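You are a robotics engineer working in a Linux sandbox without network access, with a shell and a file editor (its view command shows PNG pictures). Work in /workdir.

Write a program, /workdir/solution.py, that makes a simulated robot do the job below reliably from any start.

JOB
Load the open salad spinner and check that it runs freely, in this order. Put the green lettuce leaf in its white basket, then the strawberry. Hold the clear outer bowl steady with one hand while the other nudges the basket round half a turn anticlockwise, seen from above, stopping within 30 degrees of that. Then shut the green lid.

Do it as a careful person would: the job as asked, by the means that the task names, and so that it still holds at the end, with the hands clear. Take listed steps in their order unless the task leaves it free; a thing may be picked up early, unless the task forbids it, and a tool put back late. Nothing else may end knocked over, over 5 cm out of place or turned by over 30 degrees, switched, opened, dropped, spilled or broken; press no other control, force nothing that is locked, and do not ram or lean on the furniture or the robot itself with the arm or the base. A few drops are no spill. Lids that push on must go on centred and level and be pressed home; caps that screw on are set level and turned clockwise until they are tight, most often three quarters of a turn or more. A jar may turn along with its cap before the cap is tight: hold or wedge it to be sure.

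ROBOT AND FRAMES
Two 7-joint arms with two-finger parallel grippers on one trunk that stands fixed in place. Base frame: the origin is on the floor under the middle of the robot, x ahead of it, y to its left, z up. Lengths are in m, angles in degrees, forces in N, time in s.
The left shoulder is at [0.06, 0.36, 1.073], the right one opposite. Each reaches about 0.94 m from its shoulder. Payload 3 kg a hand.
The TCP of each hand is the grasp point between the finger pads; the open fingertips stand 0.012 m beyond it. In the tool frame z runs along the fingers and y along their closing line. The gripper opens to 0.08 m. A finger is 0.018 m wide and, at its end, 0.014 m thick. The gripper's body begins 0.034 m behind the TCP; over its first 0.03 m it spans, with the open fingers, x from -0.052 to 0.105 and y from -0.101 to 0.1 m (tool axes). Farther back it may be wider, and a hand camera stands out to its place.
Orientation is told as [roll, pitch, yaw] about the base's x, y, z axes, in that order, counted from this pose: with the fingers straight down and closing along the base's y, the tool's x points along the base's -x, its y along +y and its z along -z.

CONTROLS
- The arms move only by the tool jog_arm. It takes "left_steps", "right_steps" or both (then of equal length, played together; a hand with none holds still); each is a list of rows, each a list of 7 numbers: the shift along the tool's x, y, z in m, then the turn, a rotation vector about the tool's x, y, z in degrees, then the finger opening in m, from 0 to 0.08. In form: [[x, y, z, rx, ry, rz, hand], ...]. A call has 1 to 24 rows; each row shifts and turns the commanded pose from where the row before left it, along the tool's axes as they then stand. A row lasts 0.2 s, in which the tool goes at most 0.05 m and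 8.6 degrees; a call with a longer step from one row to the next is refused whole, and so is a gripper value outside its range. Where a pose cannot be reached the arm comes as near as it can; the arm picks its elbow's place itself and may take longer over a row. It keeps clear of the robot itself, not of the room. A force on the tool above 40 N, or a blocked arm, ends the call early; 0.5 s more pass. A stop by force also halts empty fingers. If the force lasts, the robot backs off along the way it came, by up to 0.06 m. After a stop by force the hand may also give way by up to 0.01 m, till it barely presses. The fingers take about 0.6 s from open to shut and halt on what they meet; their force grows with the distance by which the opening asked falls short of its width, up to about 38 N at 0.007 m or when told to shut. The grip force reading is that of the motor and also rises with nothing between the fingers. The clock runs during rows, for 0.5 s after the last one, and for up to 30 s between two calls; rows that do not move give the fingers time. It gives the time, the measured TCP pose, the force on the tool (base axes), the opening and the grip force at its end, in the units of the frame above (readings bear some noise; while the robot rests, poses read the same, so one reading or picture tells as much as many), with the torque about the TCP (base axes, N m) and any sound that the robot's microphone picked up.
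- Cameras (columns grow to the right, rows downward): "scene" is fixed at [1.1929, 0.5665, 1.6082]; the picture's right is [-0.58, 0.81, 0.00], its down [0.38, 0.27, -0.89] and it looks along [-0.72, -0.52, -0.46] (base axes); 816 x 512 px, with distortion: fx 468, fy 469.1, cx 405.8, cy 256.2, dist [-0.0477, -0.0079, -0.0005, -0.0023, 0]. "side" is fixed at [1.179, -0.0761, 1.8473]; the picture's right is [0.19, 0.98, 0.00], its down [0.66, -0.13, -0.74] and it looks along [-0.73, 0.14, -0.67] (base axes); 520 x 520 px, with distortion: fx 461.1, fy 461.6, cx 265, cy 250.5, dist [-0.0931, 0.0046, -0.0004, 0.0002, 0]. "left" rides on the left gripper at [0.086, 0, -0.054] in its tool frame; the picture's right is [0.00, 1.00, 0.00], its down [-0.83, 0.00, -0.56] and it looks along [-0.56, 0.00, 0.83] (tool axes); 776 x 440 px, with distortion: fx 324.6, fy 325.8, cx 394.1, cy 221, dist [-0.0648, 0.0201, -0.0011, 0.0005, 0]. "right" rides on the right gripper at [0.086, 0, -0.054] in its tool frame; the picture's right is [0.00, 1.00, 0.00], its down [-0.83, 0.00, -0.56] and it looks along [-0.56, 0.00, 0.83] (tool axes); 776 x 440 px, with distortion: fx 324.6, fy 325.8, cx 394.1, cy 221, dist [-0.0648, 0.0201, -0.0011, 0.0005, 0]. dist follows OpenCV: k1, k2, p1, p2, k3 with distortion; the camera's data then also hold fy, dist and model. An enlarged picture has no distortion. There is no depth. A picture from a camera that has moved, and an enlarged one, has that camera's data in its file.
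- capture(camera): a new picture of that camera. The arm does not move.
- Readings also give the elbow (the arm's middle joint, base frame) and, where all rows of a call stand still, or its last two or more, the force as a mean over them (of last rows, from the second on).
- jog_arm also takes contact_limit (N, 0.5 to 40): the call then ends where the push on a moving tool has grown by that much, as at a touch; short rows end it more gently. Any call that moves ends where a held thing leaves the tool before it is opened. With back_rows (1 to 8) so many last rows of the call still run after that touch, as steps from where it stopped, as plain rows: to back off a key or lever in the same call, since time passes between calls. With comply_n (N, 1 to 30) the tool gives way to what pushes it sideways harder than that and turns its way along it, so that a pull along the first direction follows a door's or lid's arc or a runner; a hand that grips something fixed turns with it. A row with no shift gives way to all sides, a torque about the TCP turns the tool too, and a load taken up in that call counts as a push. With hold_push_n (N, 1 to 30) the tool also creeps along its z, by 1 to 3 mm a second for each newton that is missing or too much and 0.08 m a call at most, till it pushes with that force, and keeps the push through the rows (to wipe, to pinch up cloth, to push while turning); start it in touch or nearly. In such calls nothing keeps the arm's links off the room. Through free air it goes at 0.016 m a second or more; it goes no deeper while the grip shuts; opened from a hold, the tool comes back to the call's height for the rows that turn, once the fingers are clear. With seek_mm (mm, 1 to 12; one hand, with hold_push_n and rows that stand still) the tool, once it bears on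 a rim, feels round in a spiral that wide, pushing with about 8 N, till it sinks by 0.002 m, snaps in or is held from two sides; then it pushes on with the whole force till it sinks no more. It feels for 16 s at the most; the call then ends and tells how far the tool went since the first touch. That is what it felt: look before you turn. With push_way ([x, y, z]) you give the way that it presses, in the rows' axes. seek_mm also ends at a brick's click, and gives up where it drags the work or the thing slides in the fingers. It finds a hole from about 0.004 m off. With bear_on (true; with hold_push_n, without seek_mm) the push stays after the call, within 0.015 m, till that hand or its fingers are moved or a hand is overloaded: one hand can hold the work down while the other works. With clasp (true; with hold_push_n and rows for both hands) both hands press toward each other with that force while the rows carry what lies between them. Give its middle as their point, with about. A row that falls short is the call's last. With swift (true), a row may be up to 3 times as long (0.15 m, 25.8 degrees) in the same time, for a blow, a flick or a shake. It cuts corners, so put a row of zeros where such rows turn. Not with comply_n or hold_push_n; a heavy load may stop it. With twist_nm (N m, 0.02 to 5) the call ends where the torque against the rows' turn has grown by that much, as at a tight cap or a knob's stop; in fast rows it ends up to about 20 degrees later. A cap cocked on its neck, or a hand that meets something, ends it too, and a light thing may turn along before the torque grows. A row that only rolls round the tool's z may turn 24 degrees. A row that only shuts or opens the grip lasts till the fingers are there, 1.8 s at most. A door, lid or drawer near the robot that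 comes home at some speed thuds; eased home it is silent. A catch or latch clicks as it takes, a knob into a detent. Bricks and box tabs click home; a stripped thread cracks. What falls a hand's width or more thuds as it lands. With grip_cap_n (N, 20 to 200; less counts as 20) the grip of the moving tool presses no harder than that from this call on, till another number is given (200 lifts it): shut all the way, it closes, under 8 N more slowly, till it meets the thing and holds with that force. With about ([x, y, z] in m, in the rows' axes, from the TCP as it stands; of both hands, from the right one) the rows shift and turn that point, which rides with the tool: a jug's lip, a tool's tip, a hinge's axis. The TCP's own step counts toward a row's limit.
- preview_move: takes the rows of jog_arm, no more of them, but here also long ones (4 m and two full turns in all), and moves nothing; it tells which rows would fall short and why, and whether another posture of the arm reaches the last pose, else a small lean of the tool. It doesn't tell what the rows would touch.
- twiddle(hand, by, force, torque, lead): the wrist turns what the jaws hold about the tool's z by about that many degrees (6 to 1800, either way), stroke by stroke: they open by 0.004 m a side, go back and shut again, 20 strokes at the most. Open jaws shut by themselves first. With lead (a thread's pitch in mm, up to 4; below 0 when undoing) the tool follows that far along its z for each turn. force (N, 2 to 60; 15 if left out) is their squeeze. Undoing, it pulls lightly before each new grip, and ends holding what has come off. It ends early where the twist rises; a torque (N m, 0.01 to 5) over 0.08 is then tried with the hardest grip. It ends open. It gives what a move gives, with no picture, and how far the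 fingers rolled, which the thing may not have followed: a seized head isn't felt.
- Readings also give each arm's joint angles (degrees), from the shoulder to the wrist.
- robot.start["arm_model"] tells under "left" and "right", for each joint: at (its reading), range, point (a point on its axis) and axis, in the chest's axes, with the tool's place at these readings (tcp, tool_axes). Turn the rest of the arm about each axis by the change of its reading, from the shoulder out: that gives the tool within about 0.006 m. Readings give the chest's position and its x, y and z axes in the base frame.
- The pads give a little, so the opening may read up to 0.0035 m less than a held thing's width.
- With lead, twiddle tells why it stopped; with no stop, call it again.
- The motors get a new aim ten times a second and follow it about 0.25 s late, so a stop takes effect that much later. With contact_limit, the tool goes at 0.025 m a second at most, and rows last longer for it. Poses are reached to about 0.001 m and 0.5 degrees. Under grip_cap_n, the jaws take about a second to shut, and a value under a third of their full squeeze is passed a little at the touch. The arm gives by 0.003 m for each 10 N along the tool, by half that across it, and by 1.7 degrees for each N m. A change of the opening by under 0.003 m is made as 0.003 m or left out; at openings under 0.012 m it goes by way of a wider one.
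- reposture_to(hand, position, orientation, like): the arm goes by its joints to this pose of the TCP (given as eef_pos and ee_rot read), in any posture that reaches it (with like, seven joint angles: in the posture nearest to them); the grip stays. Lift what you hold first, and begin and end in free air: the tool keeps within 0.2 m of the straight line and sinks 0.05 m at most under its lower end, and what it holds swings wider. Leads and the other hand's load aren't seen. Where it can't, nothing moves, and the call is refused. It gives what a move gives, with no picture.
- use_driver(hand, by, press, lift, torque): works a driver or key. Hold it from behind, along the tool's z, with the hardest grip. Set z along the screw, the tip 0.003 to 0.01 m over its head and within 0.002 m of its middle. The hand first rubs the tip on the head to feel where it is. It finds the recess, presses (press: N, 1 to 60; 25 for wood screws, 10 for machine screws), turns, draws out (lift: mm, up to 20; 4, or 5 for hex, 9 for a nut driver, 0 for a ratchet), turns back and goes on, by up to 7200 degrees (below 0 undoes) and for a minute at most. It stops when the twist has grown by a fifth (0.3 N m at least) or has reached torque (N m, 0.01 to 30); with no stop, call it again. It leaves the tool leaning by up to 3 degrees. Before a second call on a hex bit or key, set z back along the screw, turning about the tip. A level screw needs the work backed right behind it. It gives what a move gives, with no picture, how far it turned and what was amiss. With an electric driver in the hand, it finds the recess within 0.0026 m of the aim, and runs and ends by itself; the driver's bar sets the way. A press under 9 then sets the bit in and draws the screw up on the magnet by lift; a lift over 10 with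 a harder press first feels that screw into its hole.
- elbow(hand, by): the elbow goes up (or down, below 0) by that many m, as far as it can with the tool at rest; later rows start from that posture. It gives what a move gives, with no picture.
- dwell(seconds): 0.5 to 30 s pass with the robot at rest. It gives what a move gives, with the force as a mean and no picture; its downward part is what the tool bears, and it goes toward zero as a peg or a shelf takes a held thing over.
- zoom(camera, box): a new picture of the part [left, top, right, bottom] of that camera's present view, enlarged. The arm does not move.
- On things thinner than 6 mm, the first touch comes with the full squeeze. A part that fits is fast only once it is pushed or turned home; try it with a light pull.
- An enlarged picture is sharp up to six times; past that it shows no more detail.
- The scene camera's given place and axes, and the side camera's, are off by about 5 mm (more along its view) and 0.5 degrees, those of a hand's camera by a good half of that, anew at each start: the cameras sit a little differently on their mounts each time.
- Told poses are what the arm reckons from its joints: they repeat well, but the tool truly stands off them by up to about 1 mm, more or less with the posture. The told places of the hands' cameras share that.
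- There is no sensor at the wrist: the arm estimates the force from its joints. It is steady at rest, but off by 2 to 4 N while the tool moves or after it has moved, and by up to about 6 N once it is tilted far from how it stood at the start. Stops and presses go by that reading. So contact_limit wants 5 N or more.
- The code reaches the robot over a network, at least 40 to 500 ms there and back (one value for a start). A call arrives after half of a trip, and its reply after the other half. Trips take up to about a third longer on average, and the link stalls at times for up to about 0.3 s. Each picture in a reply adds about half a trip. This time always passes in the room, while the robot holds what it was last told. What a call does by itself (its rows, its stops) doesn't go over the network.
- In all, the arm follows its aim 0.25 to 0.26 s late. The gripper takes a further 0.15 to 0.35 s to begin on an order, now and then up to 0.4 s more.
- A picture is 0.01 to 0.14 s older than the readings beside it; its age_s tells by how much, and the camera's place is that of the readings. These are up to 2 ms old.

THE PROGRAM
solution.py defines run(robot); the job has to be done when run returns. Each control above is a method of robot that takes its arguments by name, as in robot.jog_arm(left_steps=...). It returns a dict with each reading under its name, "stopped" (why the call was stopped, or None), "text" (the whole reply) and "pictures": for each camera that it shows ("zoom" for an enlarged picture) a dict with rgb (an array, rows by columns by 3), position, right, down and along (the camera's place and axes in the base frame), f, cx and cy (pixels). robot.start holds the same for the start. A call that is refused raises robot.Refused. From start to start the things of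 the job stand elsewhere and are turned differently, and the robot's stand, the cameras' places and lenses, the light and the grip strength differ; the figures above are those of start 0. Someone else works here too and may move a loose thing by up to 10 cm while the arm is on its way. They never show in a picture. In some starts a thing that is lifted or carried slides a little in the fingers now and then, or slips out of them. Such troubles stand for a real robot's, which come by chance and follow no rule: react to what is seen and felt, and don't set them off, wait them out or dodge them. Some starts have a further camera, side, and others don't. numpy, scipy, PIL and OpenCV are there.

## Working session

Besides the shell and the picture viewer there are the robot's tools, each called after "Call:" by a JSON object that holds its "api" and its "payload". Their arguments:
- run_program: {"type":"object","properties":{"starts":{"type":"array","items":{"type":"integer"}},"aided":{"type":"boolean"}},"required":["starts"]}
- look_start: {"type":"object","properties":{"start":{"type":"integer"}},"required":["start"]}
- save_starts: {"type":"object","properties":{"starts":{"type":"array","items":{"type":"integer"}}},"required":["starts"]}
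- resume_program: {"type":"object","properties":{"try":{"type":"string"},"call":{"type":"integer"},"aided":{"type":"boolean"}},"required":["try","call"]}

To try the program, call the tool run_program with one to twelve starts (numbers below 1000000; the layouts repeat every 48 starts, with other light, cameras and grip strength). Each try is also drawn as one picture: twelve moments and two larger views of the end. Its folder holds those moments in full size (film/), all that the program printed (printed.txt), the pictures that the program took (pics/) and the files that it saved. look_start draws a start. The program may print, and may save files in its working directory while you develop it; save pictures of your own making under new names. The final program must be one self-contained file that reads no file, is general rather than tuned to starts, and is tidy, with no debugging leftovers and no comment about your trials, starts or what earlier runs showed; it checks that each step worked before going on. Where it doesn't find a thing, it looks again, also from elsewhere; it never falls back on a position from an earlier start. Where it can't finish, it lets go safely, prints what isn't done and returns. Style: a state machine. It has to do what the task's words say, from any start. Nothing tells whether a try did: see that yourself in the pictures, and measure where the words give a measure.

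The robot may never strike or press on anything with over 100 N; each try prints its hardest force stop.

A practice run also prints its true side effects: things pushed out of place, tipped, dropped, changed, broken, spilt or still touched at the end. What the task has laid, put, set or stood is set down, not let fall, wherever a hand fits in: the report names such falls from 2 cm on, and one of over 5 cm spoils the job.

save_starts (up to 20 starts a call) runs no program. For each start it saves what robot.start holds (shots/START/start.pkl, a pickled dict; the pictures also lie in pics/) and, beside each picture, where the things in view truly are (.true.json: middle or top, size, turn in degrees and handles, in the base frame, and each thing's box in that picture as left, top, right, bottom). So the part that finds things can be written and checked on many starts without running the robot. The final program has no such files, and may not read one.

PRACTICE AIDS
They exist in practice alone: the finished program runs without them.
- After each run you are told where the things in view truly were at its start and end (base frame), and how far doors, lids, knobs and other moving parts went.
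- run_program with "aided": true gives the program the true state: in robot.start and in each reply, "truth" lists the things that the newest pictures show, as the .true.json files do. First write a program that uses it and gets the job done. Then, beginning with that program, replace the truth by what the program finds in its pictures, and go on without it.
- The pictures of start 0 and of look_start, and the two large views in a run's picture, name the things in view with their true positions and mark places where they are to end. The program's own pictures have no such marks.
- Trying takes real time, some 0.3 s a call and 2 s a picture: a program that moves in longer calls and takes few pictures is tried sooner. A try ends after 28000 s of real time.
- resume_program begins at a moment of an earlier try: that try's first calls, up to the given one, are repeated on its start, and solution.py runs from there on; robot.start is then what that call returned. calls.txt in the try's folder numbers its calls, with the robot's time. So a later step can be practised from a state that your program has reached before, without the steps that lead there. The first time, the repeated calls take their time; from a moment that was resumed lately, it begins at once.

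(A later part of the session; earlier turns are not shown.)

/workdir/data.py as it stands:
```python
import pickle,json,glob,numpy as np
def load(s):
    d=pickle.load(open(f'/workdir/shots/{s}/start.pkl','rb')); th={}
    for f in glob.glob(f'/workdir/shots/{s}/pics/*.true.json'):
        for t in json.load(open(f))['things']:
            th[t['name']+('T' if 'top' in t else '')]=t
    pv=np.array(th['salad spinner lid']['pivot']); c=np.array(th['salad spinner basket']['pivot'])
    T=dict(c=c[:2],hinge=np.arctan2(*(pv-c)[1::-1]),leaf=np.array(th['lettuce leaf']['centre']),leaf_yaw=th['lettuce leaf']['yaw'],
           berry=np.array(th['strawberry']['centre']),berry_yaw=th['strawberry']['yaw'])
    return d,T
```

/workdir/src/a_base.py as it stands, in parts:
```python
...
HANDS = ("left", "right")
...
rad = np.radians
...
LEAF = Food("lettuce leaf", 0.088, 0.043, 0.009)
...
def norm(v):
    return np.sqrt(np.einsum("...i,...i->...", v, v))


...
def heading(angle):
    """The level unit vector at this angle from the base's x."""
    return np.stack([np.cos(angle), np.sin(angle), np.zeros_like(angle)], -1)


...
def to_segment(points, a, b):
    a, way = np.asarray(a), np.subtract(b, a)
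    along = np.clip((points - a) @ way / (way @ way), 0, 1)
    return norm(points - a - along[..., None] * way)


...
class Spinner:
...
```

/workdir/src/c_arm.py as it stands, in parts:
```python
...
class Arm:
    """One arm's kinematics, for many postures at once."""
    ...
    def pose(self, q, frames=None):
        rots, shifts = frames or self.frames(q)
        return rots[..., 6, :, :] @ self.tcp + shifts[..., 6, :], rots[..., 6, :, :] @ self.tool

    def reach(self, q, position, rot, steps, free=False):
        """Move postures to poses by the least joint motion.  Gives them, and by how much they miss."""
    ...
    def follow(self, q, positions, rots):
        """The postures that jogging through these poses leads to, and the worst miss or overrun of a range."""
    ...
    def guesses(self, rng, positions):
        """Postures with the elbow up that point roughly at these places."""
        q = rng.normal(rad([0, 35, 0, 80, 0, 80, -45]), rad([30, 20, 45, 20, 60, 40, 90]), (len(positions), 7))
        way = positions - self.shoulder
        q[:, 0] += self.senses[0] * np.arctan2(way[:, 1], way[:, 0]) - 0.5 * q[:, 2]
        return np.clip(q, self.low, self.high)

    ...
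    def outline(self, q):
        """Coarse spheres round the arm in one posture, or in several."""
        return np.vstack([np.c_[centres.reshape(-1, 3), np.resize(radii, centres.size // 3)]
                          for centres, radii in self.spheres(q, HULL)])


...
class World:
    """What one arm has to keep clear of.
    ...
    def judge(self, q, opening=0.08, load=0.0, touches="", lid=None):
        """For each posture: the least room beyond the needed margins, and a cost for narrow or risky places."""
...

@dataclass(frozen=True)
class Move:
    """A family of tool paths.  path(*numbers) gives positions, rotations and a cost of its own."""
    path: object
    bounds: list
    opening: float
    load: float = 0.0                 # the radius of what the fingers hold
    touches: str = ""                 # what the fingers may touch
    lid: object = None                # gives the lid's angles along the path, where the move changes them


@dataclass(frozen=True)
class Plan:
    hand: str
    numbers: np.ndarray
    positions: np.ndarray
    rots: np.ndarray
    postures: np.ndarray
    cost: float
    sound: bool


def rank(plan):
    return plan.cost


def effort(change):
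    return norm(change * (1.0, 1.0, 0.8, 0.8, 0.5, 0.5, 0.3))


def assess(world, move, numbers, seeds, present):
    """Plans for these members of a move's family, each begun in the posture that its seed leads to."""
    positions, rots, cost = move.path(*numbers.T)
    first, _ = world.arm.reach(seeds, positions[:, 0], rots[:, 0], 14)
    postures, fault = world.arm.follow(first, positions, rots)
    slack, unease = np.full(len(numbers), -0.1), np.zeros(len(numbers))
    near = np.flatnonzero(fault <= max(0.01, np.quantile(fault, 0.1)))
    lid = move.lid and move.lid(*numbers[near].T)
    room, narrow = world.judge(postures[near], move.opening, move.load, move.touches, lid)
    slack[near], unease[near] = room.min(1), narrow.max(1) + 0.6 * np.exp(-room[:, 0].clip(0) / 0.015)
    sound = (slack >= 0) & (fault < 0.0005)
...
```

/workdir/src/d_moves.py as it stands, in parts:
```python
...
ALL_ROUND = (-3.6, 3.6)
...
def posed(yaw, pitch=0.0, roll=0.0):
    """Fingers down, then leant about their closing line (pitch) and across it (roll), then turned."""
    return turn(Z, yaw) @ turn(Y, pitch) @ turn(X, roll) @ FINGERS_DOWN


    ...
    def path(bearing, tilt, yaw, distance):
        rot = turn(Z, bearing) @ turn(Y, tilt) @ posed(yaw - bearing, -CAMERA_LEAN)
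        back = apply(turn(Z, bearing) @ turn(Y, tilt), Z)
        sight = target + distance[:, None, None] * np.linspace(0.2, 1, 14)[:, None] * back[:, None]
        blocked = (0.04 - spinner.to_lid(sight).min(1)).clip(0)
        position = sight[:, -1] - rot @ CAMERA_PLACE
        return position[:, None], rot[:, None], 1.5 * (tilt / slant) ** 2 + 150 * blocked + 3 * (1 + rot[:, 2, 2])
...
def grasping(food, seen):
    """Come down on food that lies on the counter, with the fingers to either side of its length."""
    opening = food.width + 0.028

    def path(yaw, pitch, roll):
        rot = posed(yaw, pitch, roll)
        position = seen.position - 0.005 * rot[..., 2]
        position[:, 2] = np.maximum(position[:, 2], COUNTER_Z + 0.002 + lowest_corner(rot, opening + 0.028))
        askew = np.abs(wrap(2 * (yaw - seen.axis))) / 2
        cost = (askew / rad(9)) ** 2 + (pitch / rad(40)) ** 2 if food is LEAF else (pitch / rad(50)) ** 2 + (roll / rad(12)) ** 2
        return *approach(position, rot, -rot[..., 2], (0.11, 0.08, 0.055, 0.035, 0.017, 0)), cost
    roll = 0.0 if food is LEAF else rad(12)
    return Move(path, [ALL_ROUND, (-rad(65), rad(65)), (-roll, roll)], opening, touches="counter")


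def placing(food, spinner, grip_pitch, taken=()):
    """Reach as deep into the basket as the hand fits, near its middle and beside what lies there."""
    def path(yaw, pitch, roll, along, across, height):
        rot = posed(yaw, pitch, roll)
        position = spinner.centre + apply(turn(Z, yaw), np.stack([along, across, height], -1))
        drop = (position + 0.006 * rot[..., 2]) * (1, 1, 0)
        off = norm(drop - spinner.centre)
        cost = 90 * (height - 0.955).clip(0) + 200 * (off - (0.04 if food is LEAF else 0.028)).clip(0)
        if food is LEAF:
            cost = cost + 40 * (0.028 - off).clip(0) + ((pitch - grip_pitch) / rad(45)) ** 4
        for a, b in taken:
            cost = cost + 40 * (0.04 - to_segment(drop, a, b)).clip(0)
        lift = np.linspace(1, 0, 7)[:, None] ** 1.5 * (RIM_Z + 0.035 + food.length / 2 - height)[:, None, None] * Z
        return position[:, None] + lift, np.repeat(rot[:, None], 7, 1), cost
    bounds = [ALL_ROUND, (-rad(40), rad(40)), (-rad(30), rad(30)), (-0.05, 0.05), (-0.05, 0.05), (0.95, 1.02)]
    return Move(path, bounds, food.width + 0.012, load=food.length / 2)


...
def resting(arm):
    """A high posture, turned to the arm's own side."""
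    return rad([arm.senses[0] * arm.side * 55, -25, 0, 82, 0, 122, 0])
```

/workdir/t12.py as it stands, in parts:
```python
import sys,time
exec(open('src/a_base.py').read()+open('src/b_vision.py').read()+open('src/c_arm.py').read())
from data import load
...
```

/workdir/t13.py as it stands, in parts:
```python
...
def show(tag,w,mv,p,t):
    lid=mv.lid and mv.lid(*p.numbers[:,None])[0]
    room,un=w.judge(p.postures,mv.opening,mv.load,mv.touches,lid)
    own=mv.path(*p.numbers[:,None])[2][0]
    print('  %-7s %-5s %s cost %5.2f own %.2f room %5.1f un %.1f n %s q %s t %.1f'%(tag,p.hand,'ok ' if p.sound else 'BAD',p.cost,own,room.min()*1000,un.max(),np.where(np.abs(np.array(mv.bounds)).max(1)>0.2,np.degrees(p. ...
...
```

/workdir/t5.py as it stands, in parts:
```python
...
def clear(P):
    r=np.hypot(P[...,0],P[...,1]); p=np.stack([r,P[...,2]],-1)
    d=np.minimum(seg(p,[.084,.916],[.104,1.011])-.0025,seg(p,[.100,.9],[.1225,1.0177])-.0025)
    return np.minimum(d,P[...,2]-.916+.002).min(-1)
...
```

```bash
cd /workdir; cat tmp/pa.txt tmp/pb.txt | sed 's/np.float64//g; s/  */ /g' | grep -E "^[0-9]|hold|nudge|lid" | sed 's/ q \[.*\]//; s/ t [0-9.]*$//; s/ own [0-9.]*//; s/ room.* n \[/ [/; s/cost //' | awk '/^[0-9]/{printf "\n%s %s\n",$1,$0; next}{printf "%s |",$0}' | cut -c1-330 | sed 's/\. / /g; s/\.\]/]/g'
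```

```text
0 0 [0.617 0.178] hinge -180 [ 0.663 -0.211] [0.628 0.395]
 hold left ok 0.33 [ 82 -27 1 16] | nudge right ok 1.09 [-73 181 1 -3] | hold right ok 0.48 [-70 57 -0 16] | nudge left ok 0.58 [ 73 196 0 2] | lid left ok 1.69 [ 0 55 75 -9 -3 -1] | lid right ok 7.01 [ 20 -1 9 8 -14 5] |
1 1 [0.706 0.12 ] hinge 0 [ 0.637 -0.223] [0.541 0.183]
 hold left ok 0.33 [102 -48 0 16] | nudge right ok 0.63 [-105 -180 1 0] | hold right ok 0.42 [-106 7 0 16] | nudge left ok 0.56 [111 178 1 1] | lid left BAD 5.38 [ 0 42 199 5 86 0] | lid right BAD 30.97 [ 0 28 196 -29 13 7] |
2 2 [0.653 0.162] hinge -154 [ 0.543 -0.353] [0.583 0.387]
 hold left ok 0.31 [ 92 -18 0 16] | nudge right BAD 15.57 [-111 -20 19 -32] | hold right ok 1.60 [-72 24 6 19] | nudge left ok 0.48 [ 99 201 0 1] | lid left ok 1.57 [ 0 16 81 -14 -2 1] | lid right ok 8.61 [ 32 -38 60 11 -12 0] |
3 3 [ 0.718 -0.092] hinge -83 [ 0.786 -0.505] [0.75 0.118]
 hold left ok 0.41 [107 -18 0 16] | nudge right ok 2.38 [ 8 132 -7 12] | hold right ok 0.40 [160 -23 0 16] | nudge left ok 2.93 [ 56 177 7 -18] | lid left BAD 21.44 [ 0 -31 206 34 -16 -10] | lid right ok 1.09 [ 0 -29 -0 1 -11 0] |
4 4 [0.681 0.028] hinge 171 [ 0.766 -0.307] [0.588 0.298]
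 hold left ok 0.44 [ 81 -25 1 16] | nudge right ok 0.81 [-67 176 1 -2] | hold right ok 0.42 [-78 47 0 16] | nudge left ok 0.74 [ 66 202 -0 2] | lid left ok 3.44 [ 0 -22 19 0 -25 -1] | lid right ok 4.83 [ 11 -26 50 4 -9 2] |
5 5 [0.633 0.054] hinge -16 [ 0.535 -0.169] [0.805 0.341]
 hold left ok 0.34 [ 88 -41 0 16] | nudge right ok 0.53 [-113 182 0 -0] | hold right ok 0.38 [-97 13 0 16] | nudge left ok 0.51 [ 106 -179 0 0] | lid left ok 2.00 [ 0 38 177 -3 85 -0] | lid right ok 1.74 [ 0 25 184 -10 86 0] |
6 6 [ 0.623 -0.04 ] hinge -99 [ 0.746 -0.283] [0.536 0.235]
 hold left ok 0.37 [ 88 -31 0 16] | nudge right ok 1.69 [ -21 -204 -1 3] | hold right ok 0.42 [-206 -36 0 16] | nudge left ok 1.24 [ 34 128 1 -2] | lid left ok 1.74 [ 0 -5 169 3 25 -0] | lid right ok 1.20 [ 0 47 39 -1 -2 0] |
7 7 [0.807 0.116] hinge 172 [ 0.683 -0.415] [0.793 0.397]
 hold left ok 0.68 [ 82 -35 -2 16] | nudge right ok 5.22 [ -75 -159 14 33] | hold right ok 0.92 [-99 -50 -1 17] | nudge left ok 3.35 [ 94 205 -11 -3] | lid left ok 7.98 [ 29 -28 75 -2 -16 -0] | lid right BAD 27.10 [ 40 -56 6 17 -29 12] |
8 8 [0.669 0.039] hinge -101 [ 0.557 -0.333] [0.622 0.523]
 hold left ok 0.35 [ 94 -46 0 16] | nudge right ok 2.54 [ -22 -205 -7 7] | hold right ok 0.45 [-202 -50 -0 16] | nudge left ok 1.22 [ 40 129 1 -2] | lid left ok 1.59 [ 0 -34 162 -5 29 -0] | lid right ok 3.76 [ 4 -25 -19 16 -29 -0] |
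9 9 [0.726 0.035] hinge 51 [ 0.707 -0.292] [0.583 0.401]
 hold left ok 0.39 [132 -20 0 16] | nudge right ok 0.69 [ -86 -175 1 1] | hold right ok 0.39 [-106 25 0 16] | nudge left ok 0.80 [133 155 2 1] | lid left ok 1.56 [ 0 57 183 -14 90 0] | lid right BAD 28.84 [ 0 -57 215 -6 35 -7] |
10 10 [ 0.649 -0.029] hinge 128 [ 0.553 -0.31 ] [0.518 0.229]
 hold left ok 0.93 [-123 17 1 17] | nudge right BAD 21.99 [ 2 -7 -12 7] | hold right ok 0.35 [-91 4 0 16] | nudge left BAD 8.88 [ 71 58 -10 3] | lid left ok 3.66 [ 0 -4 100 -17 -17 1] | lid right ok 2.00 [ 0 -48 -17 9 -27 1] |
11 11 [ 0.632 -0.023] hinge -179 [ 0.678 -0.366] [0.554 0.161]
 hold left ok 0.37 [ 80 -32 0 16] | nudge right ok 0.84 [-54 166 2 -4] | hold right ok 0.41 [-65 53 -0 16] | nudge left ok 0.64 [ 81 -158 0 2] | lid left ok 2.85 [ 0 -1 10 -8 -27 1] | lid right ok 1.93 [ 0 49 106 -10 -3 -3] |
12 12 [0.663 0.057] hinge -171 [ 0.776 -0.225] [0.733 0.329]
 hold left ok 0.35 [ 87 -15 0 16] | nudge right ok 1.64 [-81 166 3 -11] | hold right ok 0.56 [-66 53 1 16] | nudge left ok 0.58 [ 84 198 0 1] | lid left ok 1.98 [ 0 13 47 8 -4 4] | lid right ok 5.19 [ 11 -39 43 7 -12 1] |
13 13 [ 0.781 -0.065] hinge -87 [ 0.805 -0.265] [0.683 0.195]
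 hold left ok 0.43 [118 -2 0 16] | nudge right ok 4.42 [-29 -66 -13 19] | hold right ok 0.42 [-188 -52 0 16] | nudge left ok 3.54 [ 72 173 9 -21] | lid left BAD 29.67 [ 0 45 209 8 14 12] | lid right ok 1.62 [ 0 -42 -4 7 -25 -4] |
14 14 [0.614 0.11 ] hinge -176 [ 0.552 -0.157] [0.731 0.312]
 hold left ok 0.32 [ 78 -24 0 16] | nudge right ok 0.93 [-60 162 1 -3] | hold right ok 0.45 [-66 49 0 16] | nudge left ok 0.58 [ 77 203 1 1] | lid left ok 1.87 [ 0 25 83 -15 -3 4] | lid right ok 4.88 [ 11 -31 43 6 -9 1] |
15 15 [0.627 0.016] hinge 93 [ 0.624 -0.222] [0.604 0.363]
 hold left ok 0.43 [-153 57 0 16] | nudge right ok 2.48 [ -65 -118 8 -9] | hold right ok 0.36 [-88 35 0 16] | nudge left ok 2.83 [ 16 -146 0 4] | lid left ok 1.43 [ 0 34 88 -21 -2 0] | lid right ok 1.72 [ 0 -30 161 -5 24 0] |
16 16 [0.625 0.033] hinge 19 [ 0.56 -0.193] [0.754 0.445]
 hold left ok 0.36 [101 -51 0 16] | nudge right ok 0.52 [-92 180 0 0] | hold right ok 0.37 [-88 46 0 16] | nudge left ok 0.53 [129 177 1 1] | lid left ok 1.59 [ 0 32 168 3 84 -0] | lid right BAD 5.61 [ 0 55 180 -7 84 -0] |
17 17 [0.725 0.033] hinge 72 [ 0.565 -0.283] [0.938 0.303]
 hold left ok 0.42 [-174 20 0 16] | nudge right ok 2.21 [ -63 -131 7 10] | hold right ok 0.39 [-107 18 0 16] | nudge left ok 2.00 [126 -64 3 -5] | lid left ok 1.91 [ 0 -4 -28 10 -26 2] | lid right BAD 15.59 [ 0 -40 201 3 35 3] |
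18 18 [0.452 0.463] hinge 109 [0.71 0.287] [0.325 0.733]
 hold left ok 0.30 [-38 16 0 16] | nudge right ok 8.42 [-153 -205 20 -40] | hold right ok 0.59 [-99 10 0 16] | nudge left ok 1.01 [ 20 -130 2 5] | lid left ok 1.09 [ 0 -34 63 9 27 0] | lid right BAD 70.23 [ 0 -21 200 40 54 2] |
19 19 [ 0.703 -0.113] hinge 171 [ 0.727 -0.334] [0.887 0.343]
 hold left ok 0.49 [ 77 -11 -0 16] | nudge right ok 0.92 [-71 167 2 -5] | hold right ok 0.41 [-79 7 0 16] | nudge left ok 1.49 [ 72 -192 1 -8] | lid left ok 8.02 [ 29 -43 33 10 -24 -1] | lid right ok 2.99 [ 0 50 124 -21 -6 -6] |
20 20 [ 0.704 -0.051] hinge 98 [ 0.758 -0.453] [0.669 0.469]
 hold left ok 0.53 [206 57 0 16] | nudge right ok 4.67 [ -81 -136 15 -12] | hold right ok 0.35 [-101 46 0 16] | nudge left BAD 9.30 [141 -60 7 -14] | lid left ok 6.53 [ 16 -29 0 -6 -23 4] | lid right ok 1.48 [ 0 48 173 -7 80 -0] |
21 21 [0.655 0.193] hinge 99 [ 0.733 -0.27 ] [0.741 0.407]
 hold left ok 0.38 [-132 9 0 16] | nudge right BAD 21.91 [ -42 -167 20 40] | hold right ok 0.44 [-102 23 0 16] | nudge left ok 1.54 [ 19 -145 0 6] | lid left ok 1.05 [ 0 45 23 3 6 0] | lid right BAD 22.25 [ 0 -33 204 11 -8 5] |
22 22 [0.715 0.134] hinge 57 [ 0.595 -0.269] [0.676 0.399]
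 hold left ok 0.38 [138 -33 0 16] | nudge right ok 0.88 [ -92 -173 2 4] | hold right ok 0.43 [-109 37 0 16] | nudge left ok 0.89 [137 157 1 3] | lid left ok 1.37 [ 0 23 167 -6 89 -0] | lid right BAD 47.43 [ 1 -35 198 6 6 -9] |
23 23 [0.598 0.02 ] hinge 0 [ 0.566 -0.242] [0.707 0.45 ]
 hold left ok 0.35 [ 86 -56 0 16] | nudge right ok 0.50 [-101 -180 0 -0] | hold right ok 0.36 [-86 50 0 16] | nudge left ok 0.50 [ 117 -180 0 0] | lid left ok 1.78 [ 0 4 177 5 77 -0] | lid right ok 1.83 [ 0 37 179 1 67 0] |
```

```bash
cd /workdir; python - <<'E'
s=open('src/c_arm.py').read()
a=s.index('@dataclass(frozen=True)\nclass Plan')
s=s[:a]+'''@dataclass(frozen=True)
class Plan:
    hand: str
    numbers: np.ndarray
    positions: np.ndarray
    rots: np.ndarray
    postures: np.ndarray
    cost: float
    fault: float                      # by how much it misses a pose or cuts into a margin

    @property
    def sound(self):
        return self.fault < 0.0006

    @property
    def rank(self):
        return self.cost if self.sound else 1000 + self.fault


def effort(change):
    return norm(change * (1.0, 1.0, 0.8, 0.8, 0.5, 0.5, 0.3))


def assess(world, move, numbers, seeds, present):
    """Plans for these members of a move's family, each begun in the posture that its seed leads to."""
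    positions, rots, cost = move.path(*numbers.T)
    first, _ = world.arm.reach(seeds, positions[:, 0], rots[:, 0], 12)
    postures, fault = world.arm.follow(first, positions, rots)
    slack, unease = np.full(len(numbers), -0.1), np.zeros(len(numbers))
    near = np.flatnonzero(fault <= max(0.01, np.quantile(fault, 0.1)))
    lid = move.lid and move.lid(*numbers[near].T)
    room, narrow = world.judge(postures[near], move.opening, move.load, move.touches, lid)
    slack[near], unease[near] = room.min(1), narrow.max(1) + 0.6 * np.exp(-room[:, 0].clip(0) / 0.015)
    cost = cost + unease + 0.25 * effort(first - present) + 0.3 * effort(np.diff(postures, axis=1)).sum(1)
    return [Plan(world.arm.hand, *plan) for plan in zip(numbers, positions, rots, postures, cost, fault + (-slack).clip(0))]


def evolve(world, move, present, rng):
    """One run of letting a move's numbers and the arm's posture evolve.  Gives the best plan."""
    low, high = np.array(move.bounds).T
    numbers = rng.uniform(low, high, (1500, len(low)))
    seeds = world.arm.guesses(rng, move.path(*numbers.T)[0][:, 0])
    best, fittest = [], []
    for generation in range(16):
        plans = best + assess(world, move, numbers, seeds, present)
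        fittest.append(min(plans, key=lambda plan: plan.rank))
        best = sorted(plans, key=lambda plan: plan.cost + 100 * 1.35 ** generation * plan.fault)[:40]
        genes = np.array([np.r_[plan.numbers, plan.postures[0]] for plan in best])
        parents, one, another = genes[rng.integers(len(genes), size=(3, 200))]
        scatter = 0.15 * 0.8 ** generation * np.r_[high - low, [4] * 7] * rng.normal(size=parents.shape)
        children = parents + rng.random((200, 1)) * np.where(rng.random((200, 1)) < 0.6, scatter, one - another)
        numbers, seeds = children[:, :-7].clip(low, high), children[:, -7:]
    return min(fittest, key=lambda plan: plan.rank)


def search(world, move, present, rng, tries=4):
    """The best plan for a move; a hard move gets several runs."""
    plans = []
    while len(plans) < tries and not any(plan.rank < 1.2 + 0.7 * len(plans) for plan in plans):
        plans.append(evolve(world, move, present, rng))
    return min(plans, key=lambda plan: plan.rank)


def route(world, start, goal, rng, opening, load=0.0):
    """Postures from start to goal, joined by straight joint moves that keep clear.  None if none is found."""
    arm = world.arm
    ends = np.array([start, goal])
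    least = min(0.006, world.judge(ends, opening, load)[0].min() - 0.002)
    places = arm.pose(ends)[0] + 1e-6 * np.eye(2, 3)

    def risk(q):
        room, unease = world.judge(q, opening, load)
        tcp, tool = arm.pose(q)
        cost = unease + 6 * np.exp(-room.clip(0) / 0.015) + 2 * (1 + tool[..., 2, 2])
        if load:                      # carry it low, and over the counter between the two ends
            cost = cost + (to_segment(tcp, *places) / 0.1) ** 2
        return np.where(room >= least, cost, np.inf)

    def prices(a, b):
        lengths = effort(b - a)
        counts = (lengths / 0.035).astype(int) + 2
        edge = np.repeat(np.arange(len(a)), counts)
        share = np.concatenate([np.linspace(0, 1, count) for count in counts])[:, None]
        return 0.25 + lengths * (1 + np.bincount(edge, risk(a[edge] + share * (b - a)[edge])) / counts)

    if prices(ends[:1], ends[1:])[0] < 0.4 + 2 * effort(goal - start):
        return ends
    for spread in (0.1, 0.15, 0.2):
        share = rng.uniform(-0.3, 1.3, (600, 1)).clip(0, 1)
        nodes = (start + share * (goal - start) + 1.5 * spread * rng.normal(size=(600, 7))).clip(arm.low, arm.high)
        aside = spread * 1.5 * rng.random((600, 1)) * rng.normal((0, 0, 1), 1, (600, 3))
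        nodes = arm.reach(nodes, places[0] + share * (places[1] - places[0]) + aside, arm.pose(nodes)[1], 6)[0]
        nodes = np.r_[ends, nodes[np.isfinite(risk(nodes))]]
        risks = np.nan_to_num(risk(nodes), posinf=0)
        apart = effort(nodes[:, None] - nodes)
        untried = 0.25 + apart * (1 + (risks[:, None] + risks) / 3) + np.diag(np.full(len(nodes), np.inf))
        known = np.zeros_like(apart)
        for _ in range(14):           # grow from both ends, along the most promising joins
            reached, before = dijkstra(known, directed=False, indices=(0, 1), return_predecessors=True)
            onward = np.minimum(reached, 0.25 + 4 * apart[:2])
            promise = np.minimum(reached[0][:, None] + onward[1], reached[1][:, None] + onward[0]) + untried
            i, j = np.unravel_index(np.argsort(promise, axis=None)[:150], promise.shape)
            i, j = (k[promise[i, j] < reached[0, 1]] for k in (i, j))
            if not len(i):
                break
            known[i, j] = np.nan_to_num(prices(nodes[i], nodes[j]), posinf=0)
            untried[i, j] = untried[j, i] = np.inf
        if np.isfinite(reached[0, 1]):
            chain = [0]
            while chain[-1] != 1:
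                chain.append(before[1, chain[-1]])
            return nodes[chain]
    return None
'''
open('src/c_arm.py','w').write(s)
s=open('src/d_moves.py').read()
s=s.replace('''    def path(yaw, pitch, roll):
        rot = posed(yaw, pitch, roll)
        position = seen.position - 0.005 * rot[..., 2]''','''    def path(yaw, pitch, roll, shift):
        rot = posed(yaw, pitch, roll)
        position = seen.position + shift[:, None] * heading(seen.axis) - 0.005 * rot[..., 2]''')
s=s.replace('''        cost = (askew / rad(9)) ** 2 + (pitch / rad(40)) ** 2 if food is LEAF else (pitch / rad(50)) ** 2 + (roll / rad(12)) ** 2
''','''        cost = (pitch / rad(45)) ** 2 + (roll / rad(12)) ** 2 + (shift / 0.01) ** 2 + (food is LEAF) * (askew / rad(11)) ** 2
''')
s=s.replace('''    roll = 0.0 if food is LEAF else rad(12)
    return Move(path, [ALL_ROUND, (-rad(65), rad(65)), (-roll, roll)], opening, touches="counter")''','''    roll, shift = (0.0, 0.014) if food is LEAF else (rad(12), 0.0)
    return Move(path, [ALL_ROUND, (-rad(70), rad(70)), (-roll, roll), (-shift, shift)], opening, touches="counter")''')
s=s.replace("np.stack([along, across, height], -1))","np.stack([along, across + 0.096 * roll, height], -1))")
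s=s.replace("(-0.05, 0.05), (-0.05, 0.05), (0.95, 1.02)]","(-0.045, 0.045), (-0.02, 0.02), (0.95, 1.02)]")
open('src/d_moves.py','w').write(s)
E
cat > t14.py <<'E'
exec(open('t13.py').read().split('for s in map')[0])
for s in map(int,sys.argv[1:]):
    d,T=load(s); rng=np.random.default_rng(0); arms={h:Arm(h,d) for h in HANDS}; sp=Spinner(np.r_[T['c'],0],T['hinge'])
    w=World(arms['right'],arms['left'].outline(resting(arms['left'])),sp,[],[T['leaf'],T['berry']]); print(s)
    mv=placing(LEAF,sp,0.)
    for k in range(10):
        t=time.time(); p=evolve(w,mv,resting(arms['right']),rng); show('place',w,mv,p,time.time()-t)
E
export OMP_NUM_THREADS=1 OPENBLAS_NUM_THREADS=1; python t14.py 2 12 > tmp/pa.txt & python t14.py 7 0 > tmp/pb.txt; wait; cat tmp/pa.txt tmp/pb.txt | sed 's/  */ /g'
```

```text
2
 place right BAD cost 9.28 own 6.40 room -28.2 un 2.1 n [105. -38. 12. -0.007 -0.01 1.014] q [ 21 51 22 44 21 85 -74] t 1.2
 place right BAD cost 4.28 own 1.54 room -23.1 un 2.1 n [109. -40. 12. -0.038 -0.006 0.965] q [ 15 51 28 47 19 86 -79] t 1.1
 place right BAD cost 4.73 own 1.05 room -31.5 un 2.1 n [-20. -13. 6. -0.015 0.018 0.967] q [ 66 78 -109 35 93 97 49] t 1.1
 place right BAD cost 5.15 own 2.15 room -20.8 un 2.1 n [-49. 35. 9. 0.045 -0.009 0.97 ] q [ 8 70 76 34 -33 87 96] t 1.1
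 place right ok cost 7.65 own 5.35 room 0.3 un 1.7 n [125. -40. -0. -0.04 0.018 1.008] q [ 4 59 57 47 -7 84 -83] t 1.2
 place right BAD cost 3.84 own 0.87 room -26.2 un 2.1 n [116. -40. 3. -0.024 -0.012 0.953] q [ 9 67 67 35 -20 86 -73] t 1.2
 place right BAD cost 6.48 own 3.51 room -16.2 un 2.1 n [108. -39. 3. -0.041 -0.02 0.988] q [ -1 79 99 50 -54 84 -56] t 1.2
 place right BAD cost 11.08 own 7.60 room -41.5 un 2.1 n [-30. -7. 21. -0.004 0.016 1.008] q [ 68 58 -58 48 52 68 55] t 1.3
 place right BAD cost 5.05 own 1.41 room -31.6 un 2.1 n [148. 15. -11. 0.01 -0.019 0.971] q [ 67 73 -91 34 73 87 -119] t 1.3
 place right BAD cost 4.56 own 0.93 room -31.3 un 2.1 n [-56. -2. 8. -0.042 -0.016 0.962] q [ 67 71 -89 34 76 97 86] t 1.3
12
 place right ok cost 5.11 own 3.57 room -0.4 un 0.9 n [128. -28. -2. -0.041 -0.008 0.993] q [ -4 58 64 51 -22 88 -86] t 1.4
 place right ok cost 3.90 own 2.41 room 2.3 un 0.9 n [-74. 35. -21. -0. -0.001 0.978] q [ -7 53 60 61 -4 91 110] t 1.4
 place right ok cost 4.83 own 3.38 room 3.2 un 0.9 n [-63. 34. -11. 0.011 -0.013 0.989] q [-3 45 48 64 2 88 95] t 1.6
 place right ok cost 4.85 own 3.24 room 4.0 un 1.0 n [-29. 38. 16. -0.004 -0.002 0.986] q [ -2 62 68 50 -16 86 77] t 1.5
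 place right ok cost 5.02 own 3.65 room 1.5 un 0.7 n [132. -27. 2. -0.038 0.015 0.994] q [ -7 60 72 53 -29 94 -86] t 1.5
 place right ok cost 5.24 own 3.86 room 2.8 un 0.8 n [-37. 36. 19. 0.015 -0.002 0.993] q [ -8 58 66 61 -13 73 81] t 1.4
 place right ok cost 4.40 own 3.01 room 2.9 un 0.8 n [-72. 34. -16. 0.011 -0.002 0.985] q [ -6 47 53 64 0 87 105] t 1.3
 place right ok cost 5.17 own 3.87 room 6.1 un 0.7 n [-39. 37. 17. 0.008 0.002 0.993] q [ -8 58 66 61 -12 73 83] t 1.2
 place right ok cost 5.27 own 3.69 room 3.1 un 0.8 n [-53. 35. -9. -0.012 -0.015 0.992] q [ -7 75 96 54 -44 103 106] t 1.2
 place right ok cost 5.29 own 4.19 room 2.3 un 0.6 n [124. -34. 2. -0.041 0.011 0.998] q [ -3 46 46 61 2 85 -92] t 1.2
7
 place right BAD cost 8.10 own 5.04 room -5.9 un 2.1 n [ 95. -38. -14. -0.042 0.02 1.005] q [ 2 80 95 36 -66 67 -53] t 1.2
 place right ok cost 7.74 own 5.54 room 2.4 un 1.3 n [ 79. -40. 5. -0.043 0.002 1.009] q [ 2 80 97 34 -60 75 -43] t 1.1
 place right ok cost 7.82 own 5.16 room 1.4 un 1.8 n [ 77. -40. -0. -0.043 -0.013 1.002] q [ 3 81 100 34 -68 71 -40] t 1.0
 place right ok cost 8.43 own 6.28 room 2.8 un 1.4 n [ 75. -40. 9. -0.041 -0.001 1.018] q [ 27 57 -10 35 47 73 -63] t 1.0
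 place right ok cost 7.29 own 4.81 room 0.7 un 1.6 n [ 84. -40. 0. -0.042 0.01 1.001] q [ 2 81 100 35 -64 74 -45] t 1.1
 place right ok cost 8.31 own 6.35 room 6.6 un 1.1 n [ 88. -40. -3. -0.042 0.015 1.019] q [ 2 83 105 36 -70 75 -48] t 1.1
 place right BAD cost 6.36 own 3.37 room -10.2 un 2.1 n [ 81. -39. -1. -0.039 0.002 0.986] q [ 3 74 80 34 -47 68 -45] t 1.1
 place right BAD cost 6.00 own 2.99 room -16.7 un 2.1 n [ 70. -39. 5. -0.038 -0.011 0.982] q [ -1 71 77 44 -44 63 -34] t 1.2
 place right BAD cost 9.13 own 5.82 room -6.1 un 2.1 n [ 88. -40. -16. -0.045 0.02 1.008] q [ -6 84 101 53 -80 61 -36] t 1.3
 place right ok cost 8.40 own 5.97 room -0.2 un 1.7 n [ 88. -40. 1. -0.043 0.019 1.004] q [ 17 58 16 34 22 71 -67] t 1.2
0
 place right ok cost 3.55 own 1.89 room 2.1 un 0.8 n [-107. 7. -23. 0.017 0.005 0.976] q [ 15 68 80 37 -44 102 -195] t 1.3
 place right ok cost 3.26 own 1.78 room 1.6 un 0.8 n [-30. 25. 18. 0.007 0. 0.974] q [ 16 60 54 41 -17 78 81] t 1.3
 place right ok cost 3.73 own 2.81 room 7.4 un 0.3 n [-66. 29. -15. 0.01 -0.012 0.984] q [ 21 48 29 48 9 92 105] t 1.4
 place right ok cost 3.27 own 1.34 room 0.5 un 1.1 n [-103. 20. -23. -0.016 0.006 0.97 ] q [ 9 72 88 46 -47 90 -200] t 1.4
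 place right ok cost 3.39 own 2.13 room 4.5 un 0.6 n [-33. 27. 20. 0.007 0.002 0.977] q [ 12 58 56 49 -16 70 85] t 1.4
 place right ok cost 3.57 own 2.42 room 3.6 un 0.5 n [-35. 30. 16. 0.009 0.002 0.98 ] q [19 56 40 42 -1 77 81] t 1.3
 place right ok cost 3.25 own 2.18 room 5.5 un 0.4 n [-69. 27. -18. 0.009 -0.008 0.978] q [ 23 52 29 41 8 97 109] t 1.3
 place right ok cost 4.08 own 3.10 room 5.9 un 0.4 n [-57. 29. -11. 0.002 -0.019 0.988] q [ 19 52 37 44 1 94 100] t 1.2
 place right ok cost 3.56 own 2.33 room 4.3 un 0.6 n [-69. 27. -15. 0.005 -0.012 0.979] q [ 21 47 30 50 8 90 109] t 1.2
 place right ok cost 4.16 own 3.33 room 10.0 un 0.2 n [-76. 32. -19. 0.002 -0.002 0.989] q [ 23 45 23 53 20 87 109] t 1.2
```

```bash
cd /workdir; python - <<'E'
s=open('src/c_arm.py').read()
a=s.index('def assess(world'); b=s.index('def route(world')
s=s[:a]+'''def assess(world, move, numbers, seeds, present, steps):
    """Plans for these members of a move's family, each begun in the posture that its seed leads to."""
    positions, rots, cost = move.path(*numbers.T)
    first, _ = world.arm.reach(seeds, positions[:, 0], rots[:, 0], steps)
    postures, fault = world.arm.follow(first, positions, rots)
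    slack, unease = np.full(len(numbers), -0.1), np.zeros(len(numbers))
    near = np.flatnonzero(fault <= max(0.03, np.quantile(fault, 0.1)))
    lid = move.lid and move.lid(*numbers[near].T)
    room, narrow = world.judge(postures[near], move.opening, move.load, move.touches, lid)
    slack[near], unease[near] = room.min(1), narrow.max(1) + 0.6 * np.exp(-room[:, 0].clip(0) / 0.015)
    cost = cost + unease + 0.25 * effort(first - present) + 0.3 * effort(np.diff(postures, axis=1)).sum(1)
    return [Plan(world.arm.hand, *plan) for plan in zip(numbers, positions, rots, postures, cost, fault + (-slack).clip(0))]


def search(world, move, present, rng):
    """The best plan for a move: sample its family widely, then refine unlike leaders by an evolution strategy."""
    low, high = np.array(move.bounds).T
    numbers = rng.uniform(low, high, (2000, len(low)))
    plans = assess(world, move, numbers, world.arm.guesses(rng, move.path(*numbers.T)[0][:, 0]), present, 14)
    best = min(plans, key=lambda plan: plan.rank)
    scale = np.r_[np.minimum(high - low, 2.0), 3.0]      # the last number swivels the elbow
    tribes = []
    for plan in sorted(plans, key=lambda plan: plan.cost + 150 * plan.fault)[:300]:
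        if len(tribes) < 16 and all(effort(plan.postures[0] - q) > 0.45 for _, _, q, _ in tribes):
            tribes.append((0.0, plan.numbers, plan.postures[0], 0.12 ** 2 * np.eye(len(scale))))
    for generation in range(32):
        if generation in (6, 12, 20):
            tribes = sorted(tribes, key=lambda tribe: tribe[0])[:(len(tribes) + 1) // 2]
            if generation > 6 and best.rank < 1.2:
                break
        size = min(256 // len(tribes), 48)
        _, means, postures, spreads = (np.array(part) for part in zip(*tribes))
        steps = rng.normal(size=(len(tribes), size, len(scale))) @ np.linalg.cholesky(spreads).swapaxes(1, 2)
        numbers = (means[:, None] + steps[..., :-1] * scale[:-1]).clip(low, high).reshape(-1, len(low))
        seeds = (postures[:, None] + steps[..., -1:] * scale[-1] * np.eye(7)[2]).reshape(-1, 7)
        plans = assess(world, move, numbers, seeds, present, 5)
        best = min(best, *plans, key=lambda plan: plan.rank)
        fitness = np.reshape([plan.cost + 200 * 1.1 ** generation * plan.fault for plan in plans], (-1, size))
        for i, elite in enumerate(np.argsort(fitness)[:, :size // 4]):
            chosen = [plans[i * size + k] for k in elite]
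            spread = 0.65 * spreads[i] + 0.38 * steps[i, elite].T @ steps[i, elite] / len(elite)
            tribes[i] = (fitness[i, elite].mean(), np.mean([plan.numbers for plan in chosen], 0), chosen[0].postures[0], spread)
    return best


'''+s[b:]
open('src/c_arm.py','w').write(s)
E
sed -i 's/p=evolve(/p=search(/; s/range(10)/range(6)/' t14.py
export OMP_NUM_THREADS=1 OPENBLAS_NUM_THREADS=1; python t14.py 2 12 > tmp/pa.txt & python t14.py 7 0 > tmp/pb.txt; wait; cat tmp/pa.txt tmp/pb.txt | sed 's/  */ /g'; python -m cProfile -s tottime t14.py 0 | sed -n '8,32p' | cut -c1-150
```

```text
2
 place right ok cost 8.56 own 6.34 room 1.3 un 1.5 n [-71. 39. -11. 0.044 0.016 1.018] q [ 6 62 60 41 -11 87 109] t 2.2
 place right ok cost 8.44 own 5.81 room -0.5 un 2.0 n [-54. 39. 1. 0.038 -0.018 1.013] q [ 5 61 59 45 -10 85 96] t 2.1
 place right BAD cost 9.93 own 6.73 room -22.3 un 1.7 n [-36. -6. 2. -0.045 -0.007 1.02 ] q [ 67 65 -75 34 59 97 68] t 2.2
 place right ok cost 8.05 own 5.20 room -0.0 un 2.2 n [128. -40. -4. -0.042 0.016 1.006] q [ 6 63 61 40 -12 86 -85] t 2.1
 place right ok cost 7.74 own 5.25 room 2.0 un 1.7 n [129. -40. -1. -0.038 0.02 1.006] q [ 8 70 75 33 -26 93 -82] t 2.2
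 place right ok cost 7.98 own 5.14 room 0.4 un 2.1 n [119. -40. 5. -0.038 0. 1.005] q [ 8 68 69 35 -21 91 -76] t 2.2
12
 place right ok cost 3.49 own 1.66 room -0.4 un 1.2 n [-65. 30. -20. 0.011 -0.003 0.971] q [ -1 62 71 46 -23 106 108] t 2.5
 place right ok cost 3.47 own 1.85 room 1.0 un 0.9 n [-64. 29. -19. 0.013 -0.005 0.974] q [ -2 64 75 46 -28 106 109] t 2.4
 place right ok cost 3.48 own 1.90 room 2.9 un 0.9 n [-63. 27. -19. 0.013 -0.005 0.975] q [ -1 66 79 44 -33 109 109] t 2.6
 place right ok cost 3.49 own 1.93 room 1.8 un 0.9 n [-65. 29. -19. 0.013 -0.005 0.975] q [ -3 62 72 48 -24 104 108] t 2.8
 place right ok cost 3.63 own 1.88 room 0.4 un 1.1 n [-65. 29. -18. 0.014 -0.005 0.974] q [ -4 59 68 51 -20 102 107] t 2.5
 place right ok cost 3.49 own 1.77 room 0.7 un 1.0 n [-65. 28. -19. 0.014 -0.005 0.973] q [ -3 63 74 48 -27 105 109] t 2.6
7
 place right ok cost 7.51 own 5.34 room 4.1 un 1.3 n [ 85. -40. -1. -0.043 0.012 1.007] q [ 1 82 104 37 -68 75 -46] t 2.1
 place right ok cost 7.46 own 5.18 room 3.8 un 1.4 n [ 83. -40. 1. -0.042 0.009 1.006] q [ 2 80 99 34 -63 75 -45] t 1.9
 place right ok cost 8.45 own 5.81 room 0.1 un 1.9 n [ 83. -40. 3. -0.045 0.009 1.005] q [ 28 58 -13 34 49 73 -69] t 2.1
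 place right ok cost 8.21 own 5.91 room 2.4 un 1.5 n [ 72. -40. 5. -0.043 -0.018 1.014] q [ 2 76 85 35 -50 68 -39] t 1.9
 place right ok cost 7.52 own 5.24 room 3.7 un 1.4 n [ 85. -40. -1. -0.042 0.014 1.006] q [ 0 81 100 39 -65 73 -45] t 2.1
 place right ok cost 7.55 own 4.97 room 1.5 un 1.7 n [ 81. -40. 2. -0.041 0.008 1.003] q [ 1 81 101 37 -65 74 -43] t 2.2
0
 place right ok cost 2.52 own 0.73 room -0.4 un 1.0 n [-22. 25. 21. -0.008 0. 0.962] q [ 13 70 80 40 -41 83 81] t 2.4
 place right ok cost 2.51 own 0.71 room 1.1 un 1.0 n [-18. 23. 21. -0.011 -0. 0.962] q [ 14 72 85 39 -47 86 78] t 2.4
 place right ok cost 2.53 own 0.55 room -0.2 un 1.2 n [-21. 21. 22. -0.001 0. 0.961] q [ 12 70 82 42 -47 82 80] t 2.3
 place right ok cost 2.43 own 0.54 room -0.4 un 1.1 n [-20. 24. 22. -0.008 -0. 0.96 ] q [ 12 68 76 43 -38 80 79] t 2.5
 place right ok cost 2.47 own 0.42 room 0.5 un 1.2 n [-15. 21. 22. -0.009 -0.001 0.959] q [ 13 72 86 40 -50 86 76] t 2.4
 place right ok cost 2.49 own 0.65 room 0.2 un 1.1 n [-19. 23. 21. -0.005 -0. 0.961] q [ 14 69 79 39 -42 84 77] t 2.4
         6015240 function calls (5999550 primitive calls) in 15.413 seconds

   Ordered by: internal time

   ncalls  tottime  percall  cumtime  percall filename:lineno(function)
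    27871    2.010    0.000    2.010    0.000 {method 'reduce' of 'numpy.ufunc' objects}
     1020    1.588    0.002    2.587    0.003 <string>:474(to_spheres)
    40089    1.390    0.000    3.154    0.000 <string>:66(turn)
    29447    1.318    0.000    1.318    0.000 {built-in method numpy._core._multiarray_umath.c_einsum}
     5607    1.007    0.000    4.386    0.001 <string>:416(frames)
    49917    0.770    0.000    2.232    0.000 numeric.py:1556(cross)
     1224    0.756    0.001    1.016    0.001 <string>:81(to_segment)
     1584    0.608    0.000    6.903    0.004 <string>:428(reach)
      612    0.568    0.001    1.785    0.003 <string>:117(to_lid)
   299502    0.507    0.000    0.795    0.000 numeric.py:1420(normalize_axis_tuple)
     3816    0.391    0.000    0.443    0.000 _linalg.py:382(solve)
   149751    0.344    0.000    1.294    0.000 numeric.py:1482(moveaxis)
      205    0.327    0.002    0.748    0.004 <string>:460(spheres)
    12847    0.284    0.000    0.299    0.000 shape_base.py:380(stack)
     2448    0.282    0.000    0.557    0.000 <string>:120(<genexpr>)
      204    0.257    0.001    7.500    0.037 <string>:497(judge)
      612    0.244    0.000    1.289    0.002 <string>:110(to_bowl)
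     3060    0.194    0.000    0.533    0.000 <string>:87(to_box)
    10404    0.181    0.000    0.181    0.000 <string>:89(<genexpr>)
    89890    0.149    0.000    0.202    0.000 _twodim_base_impl.py:176(eye)
```

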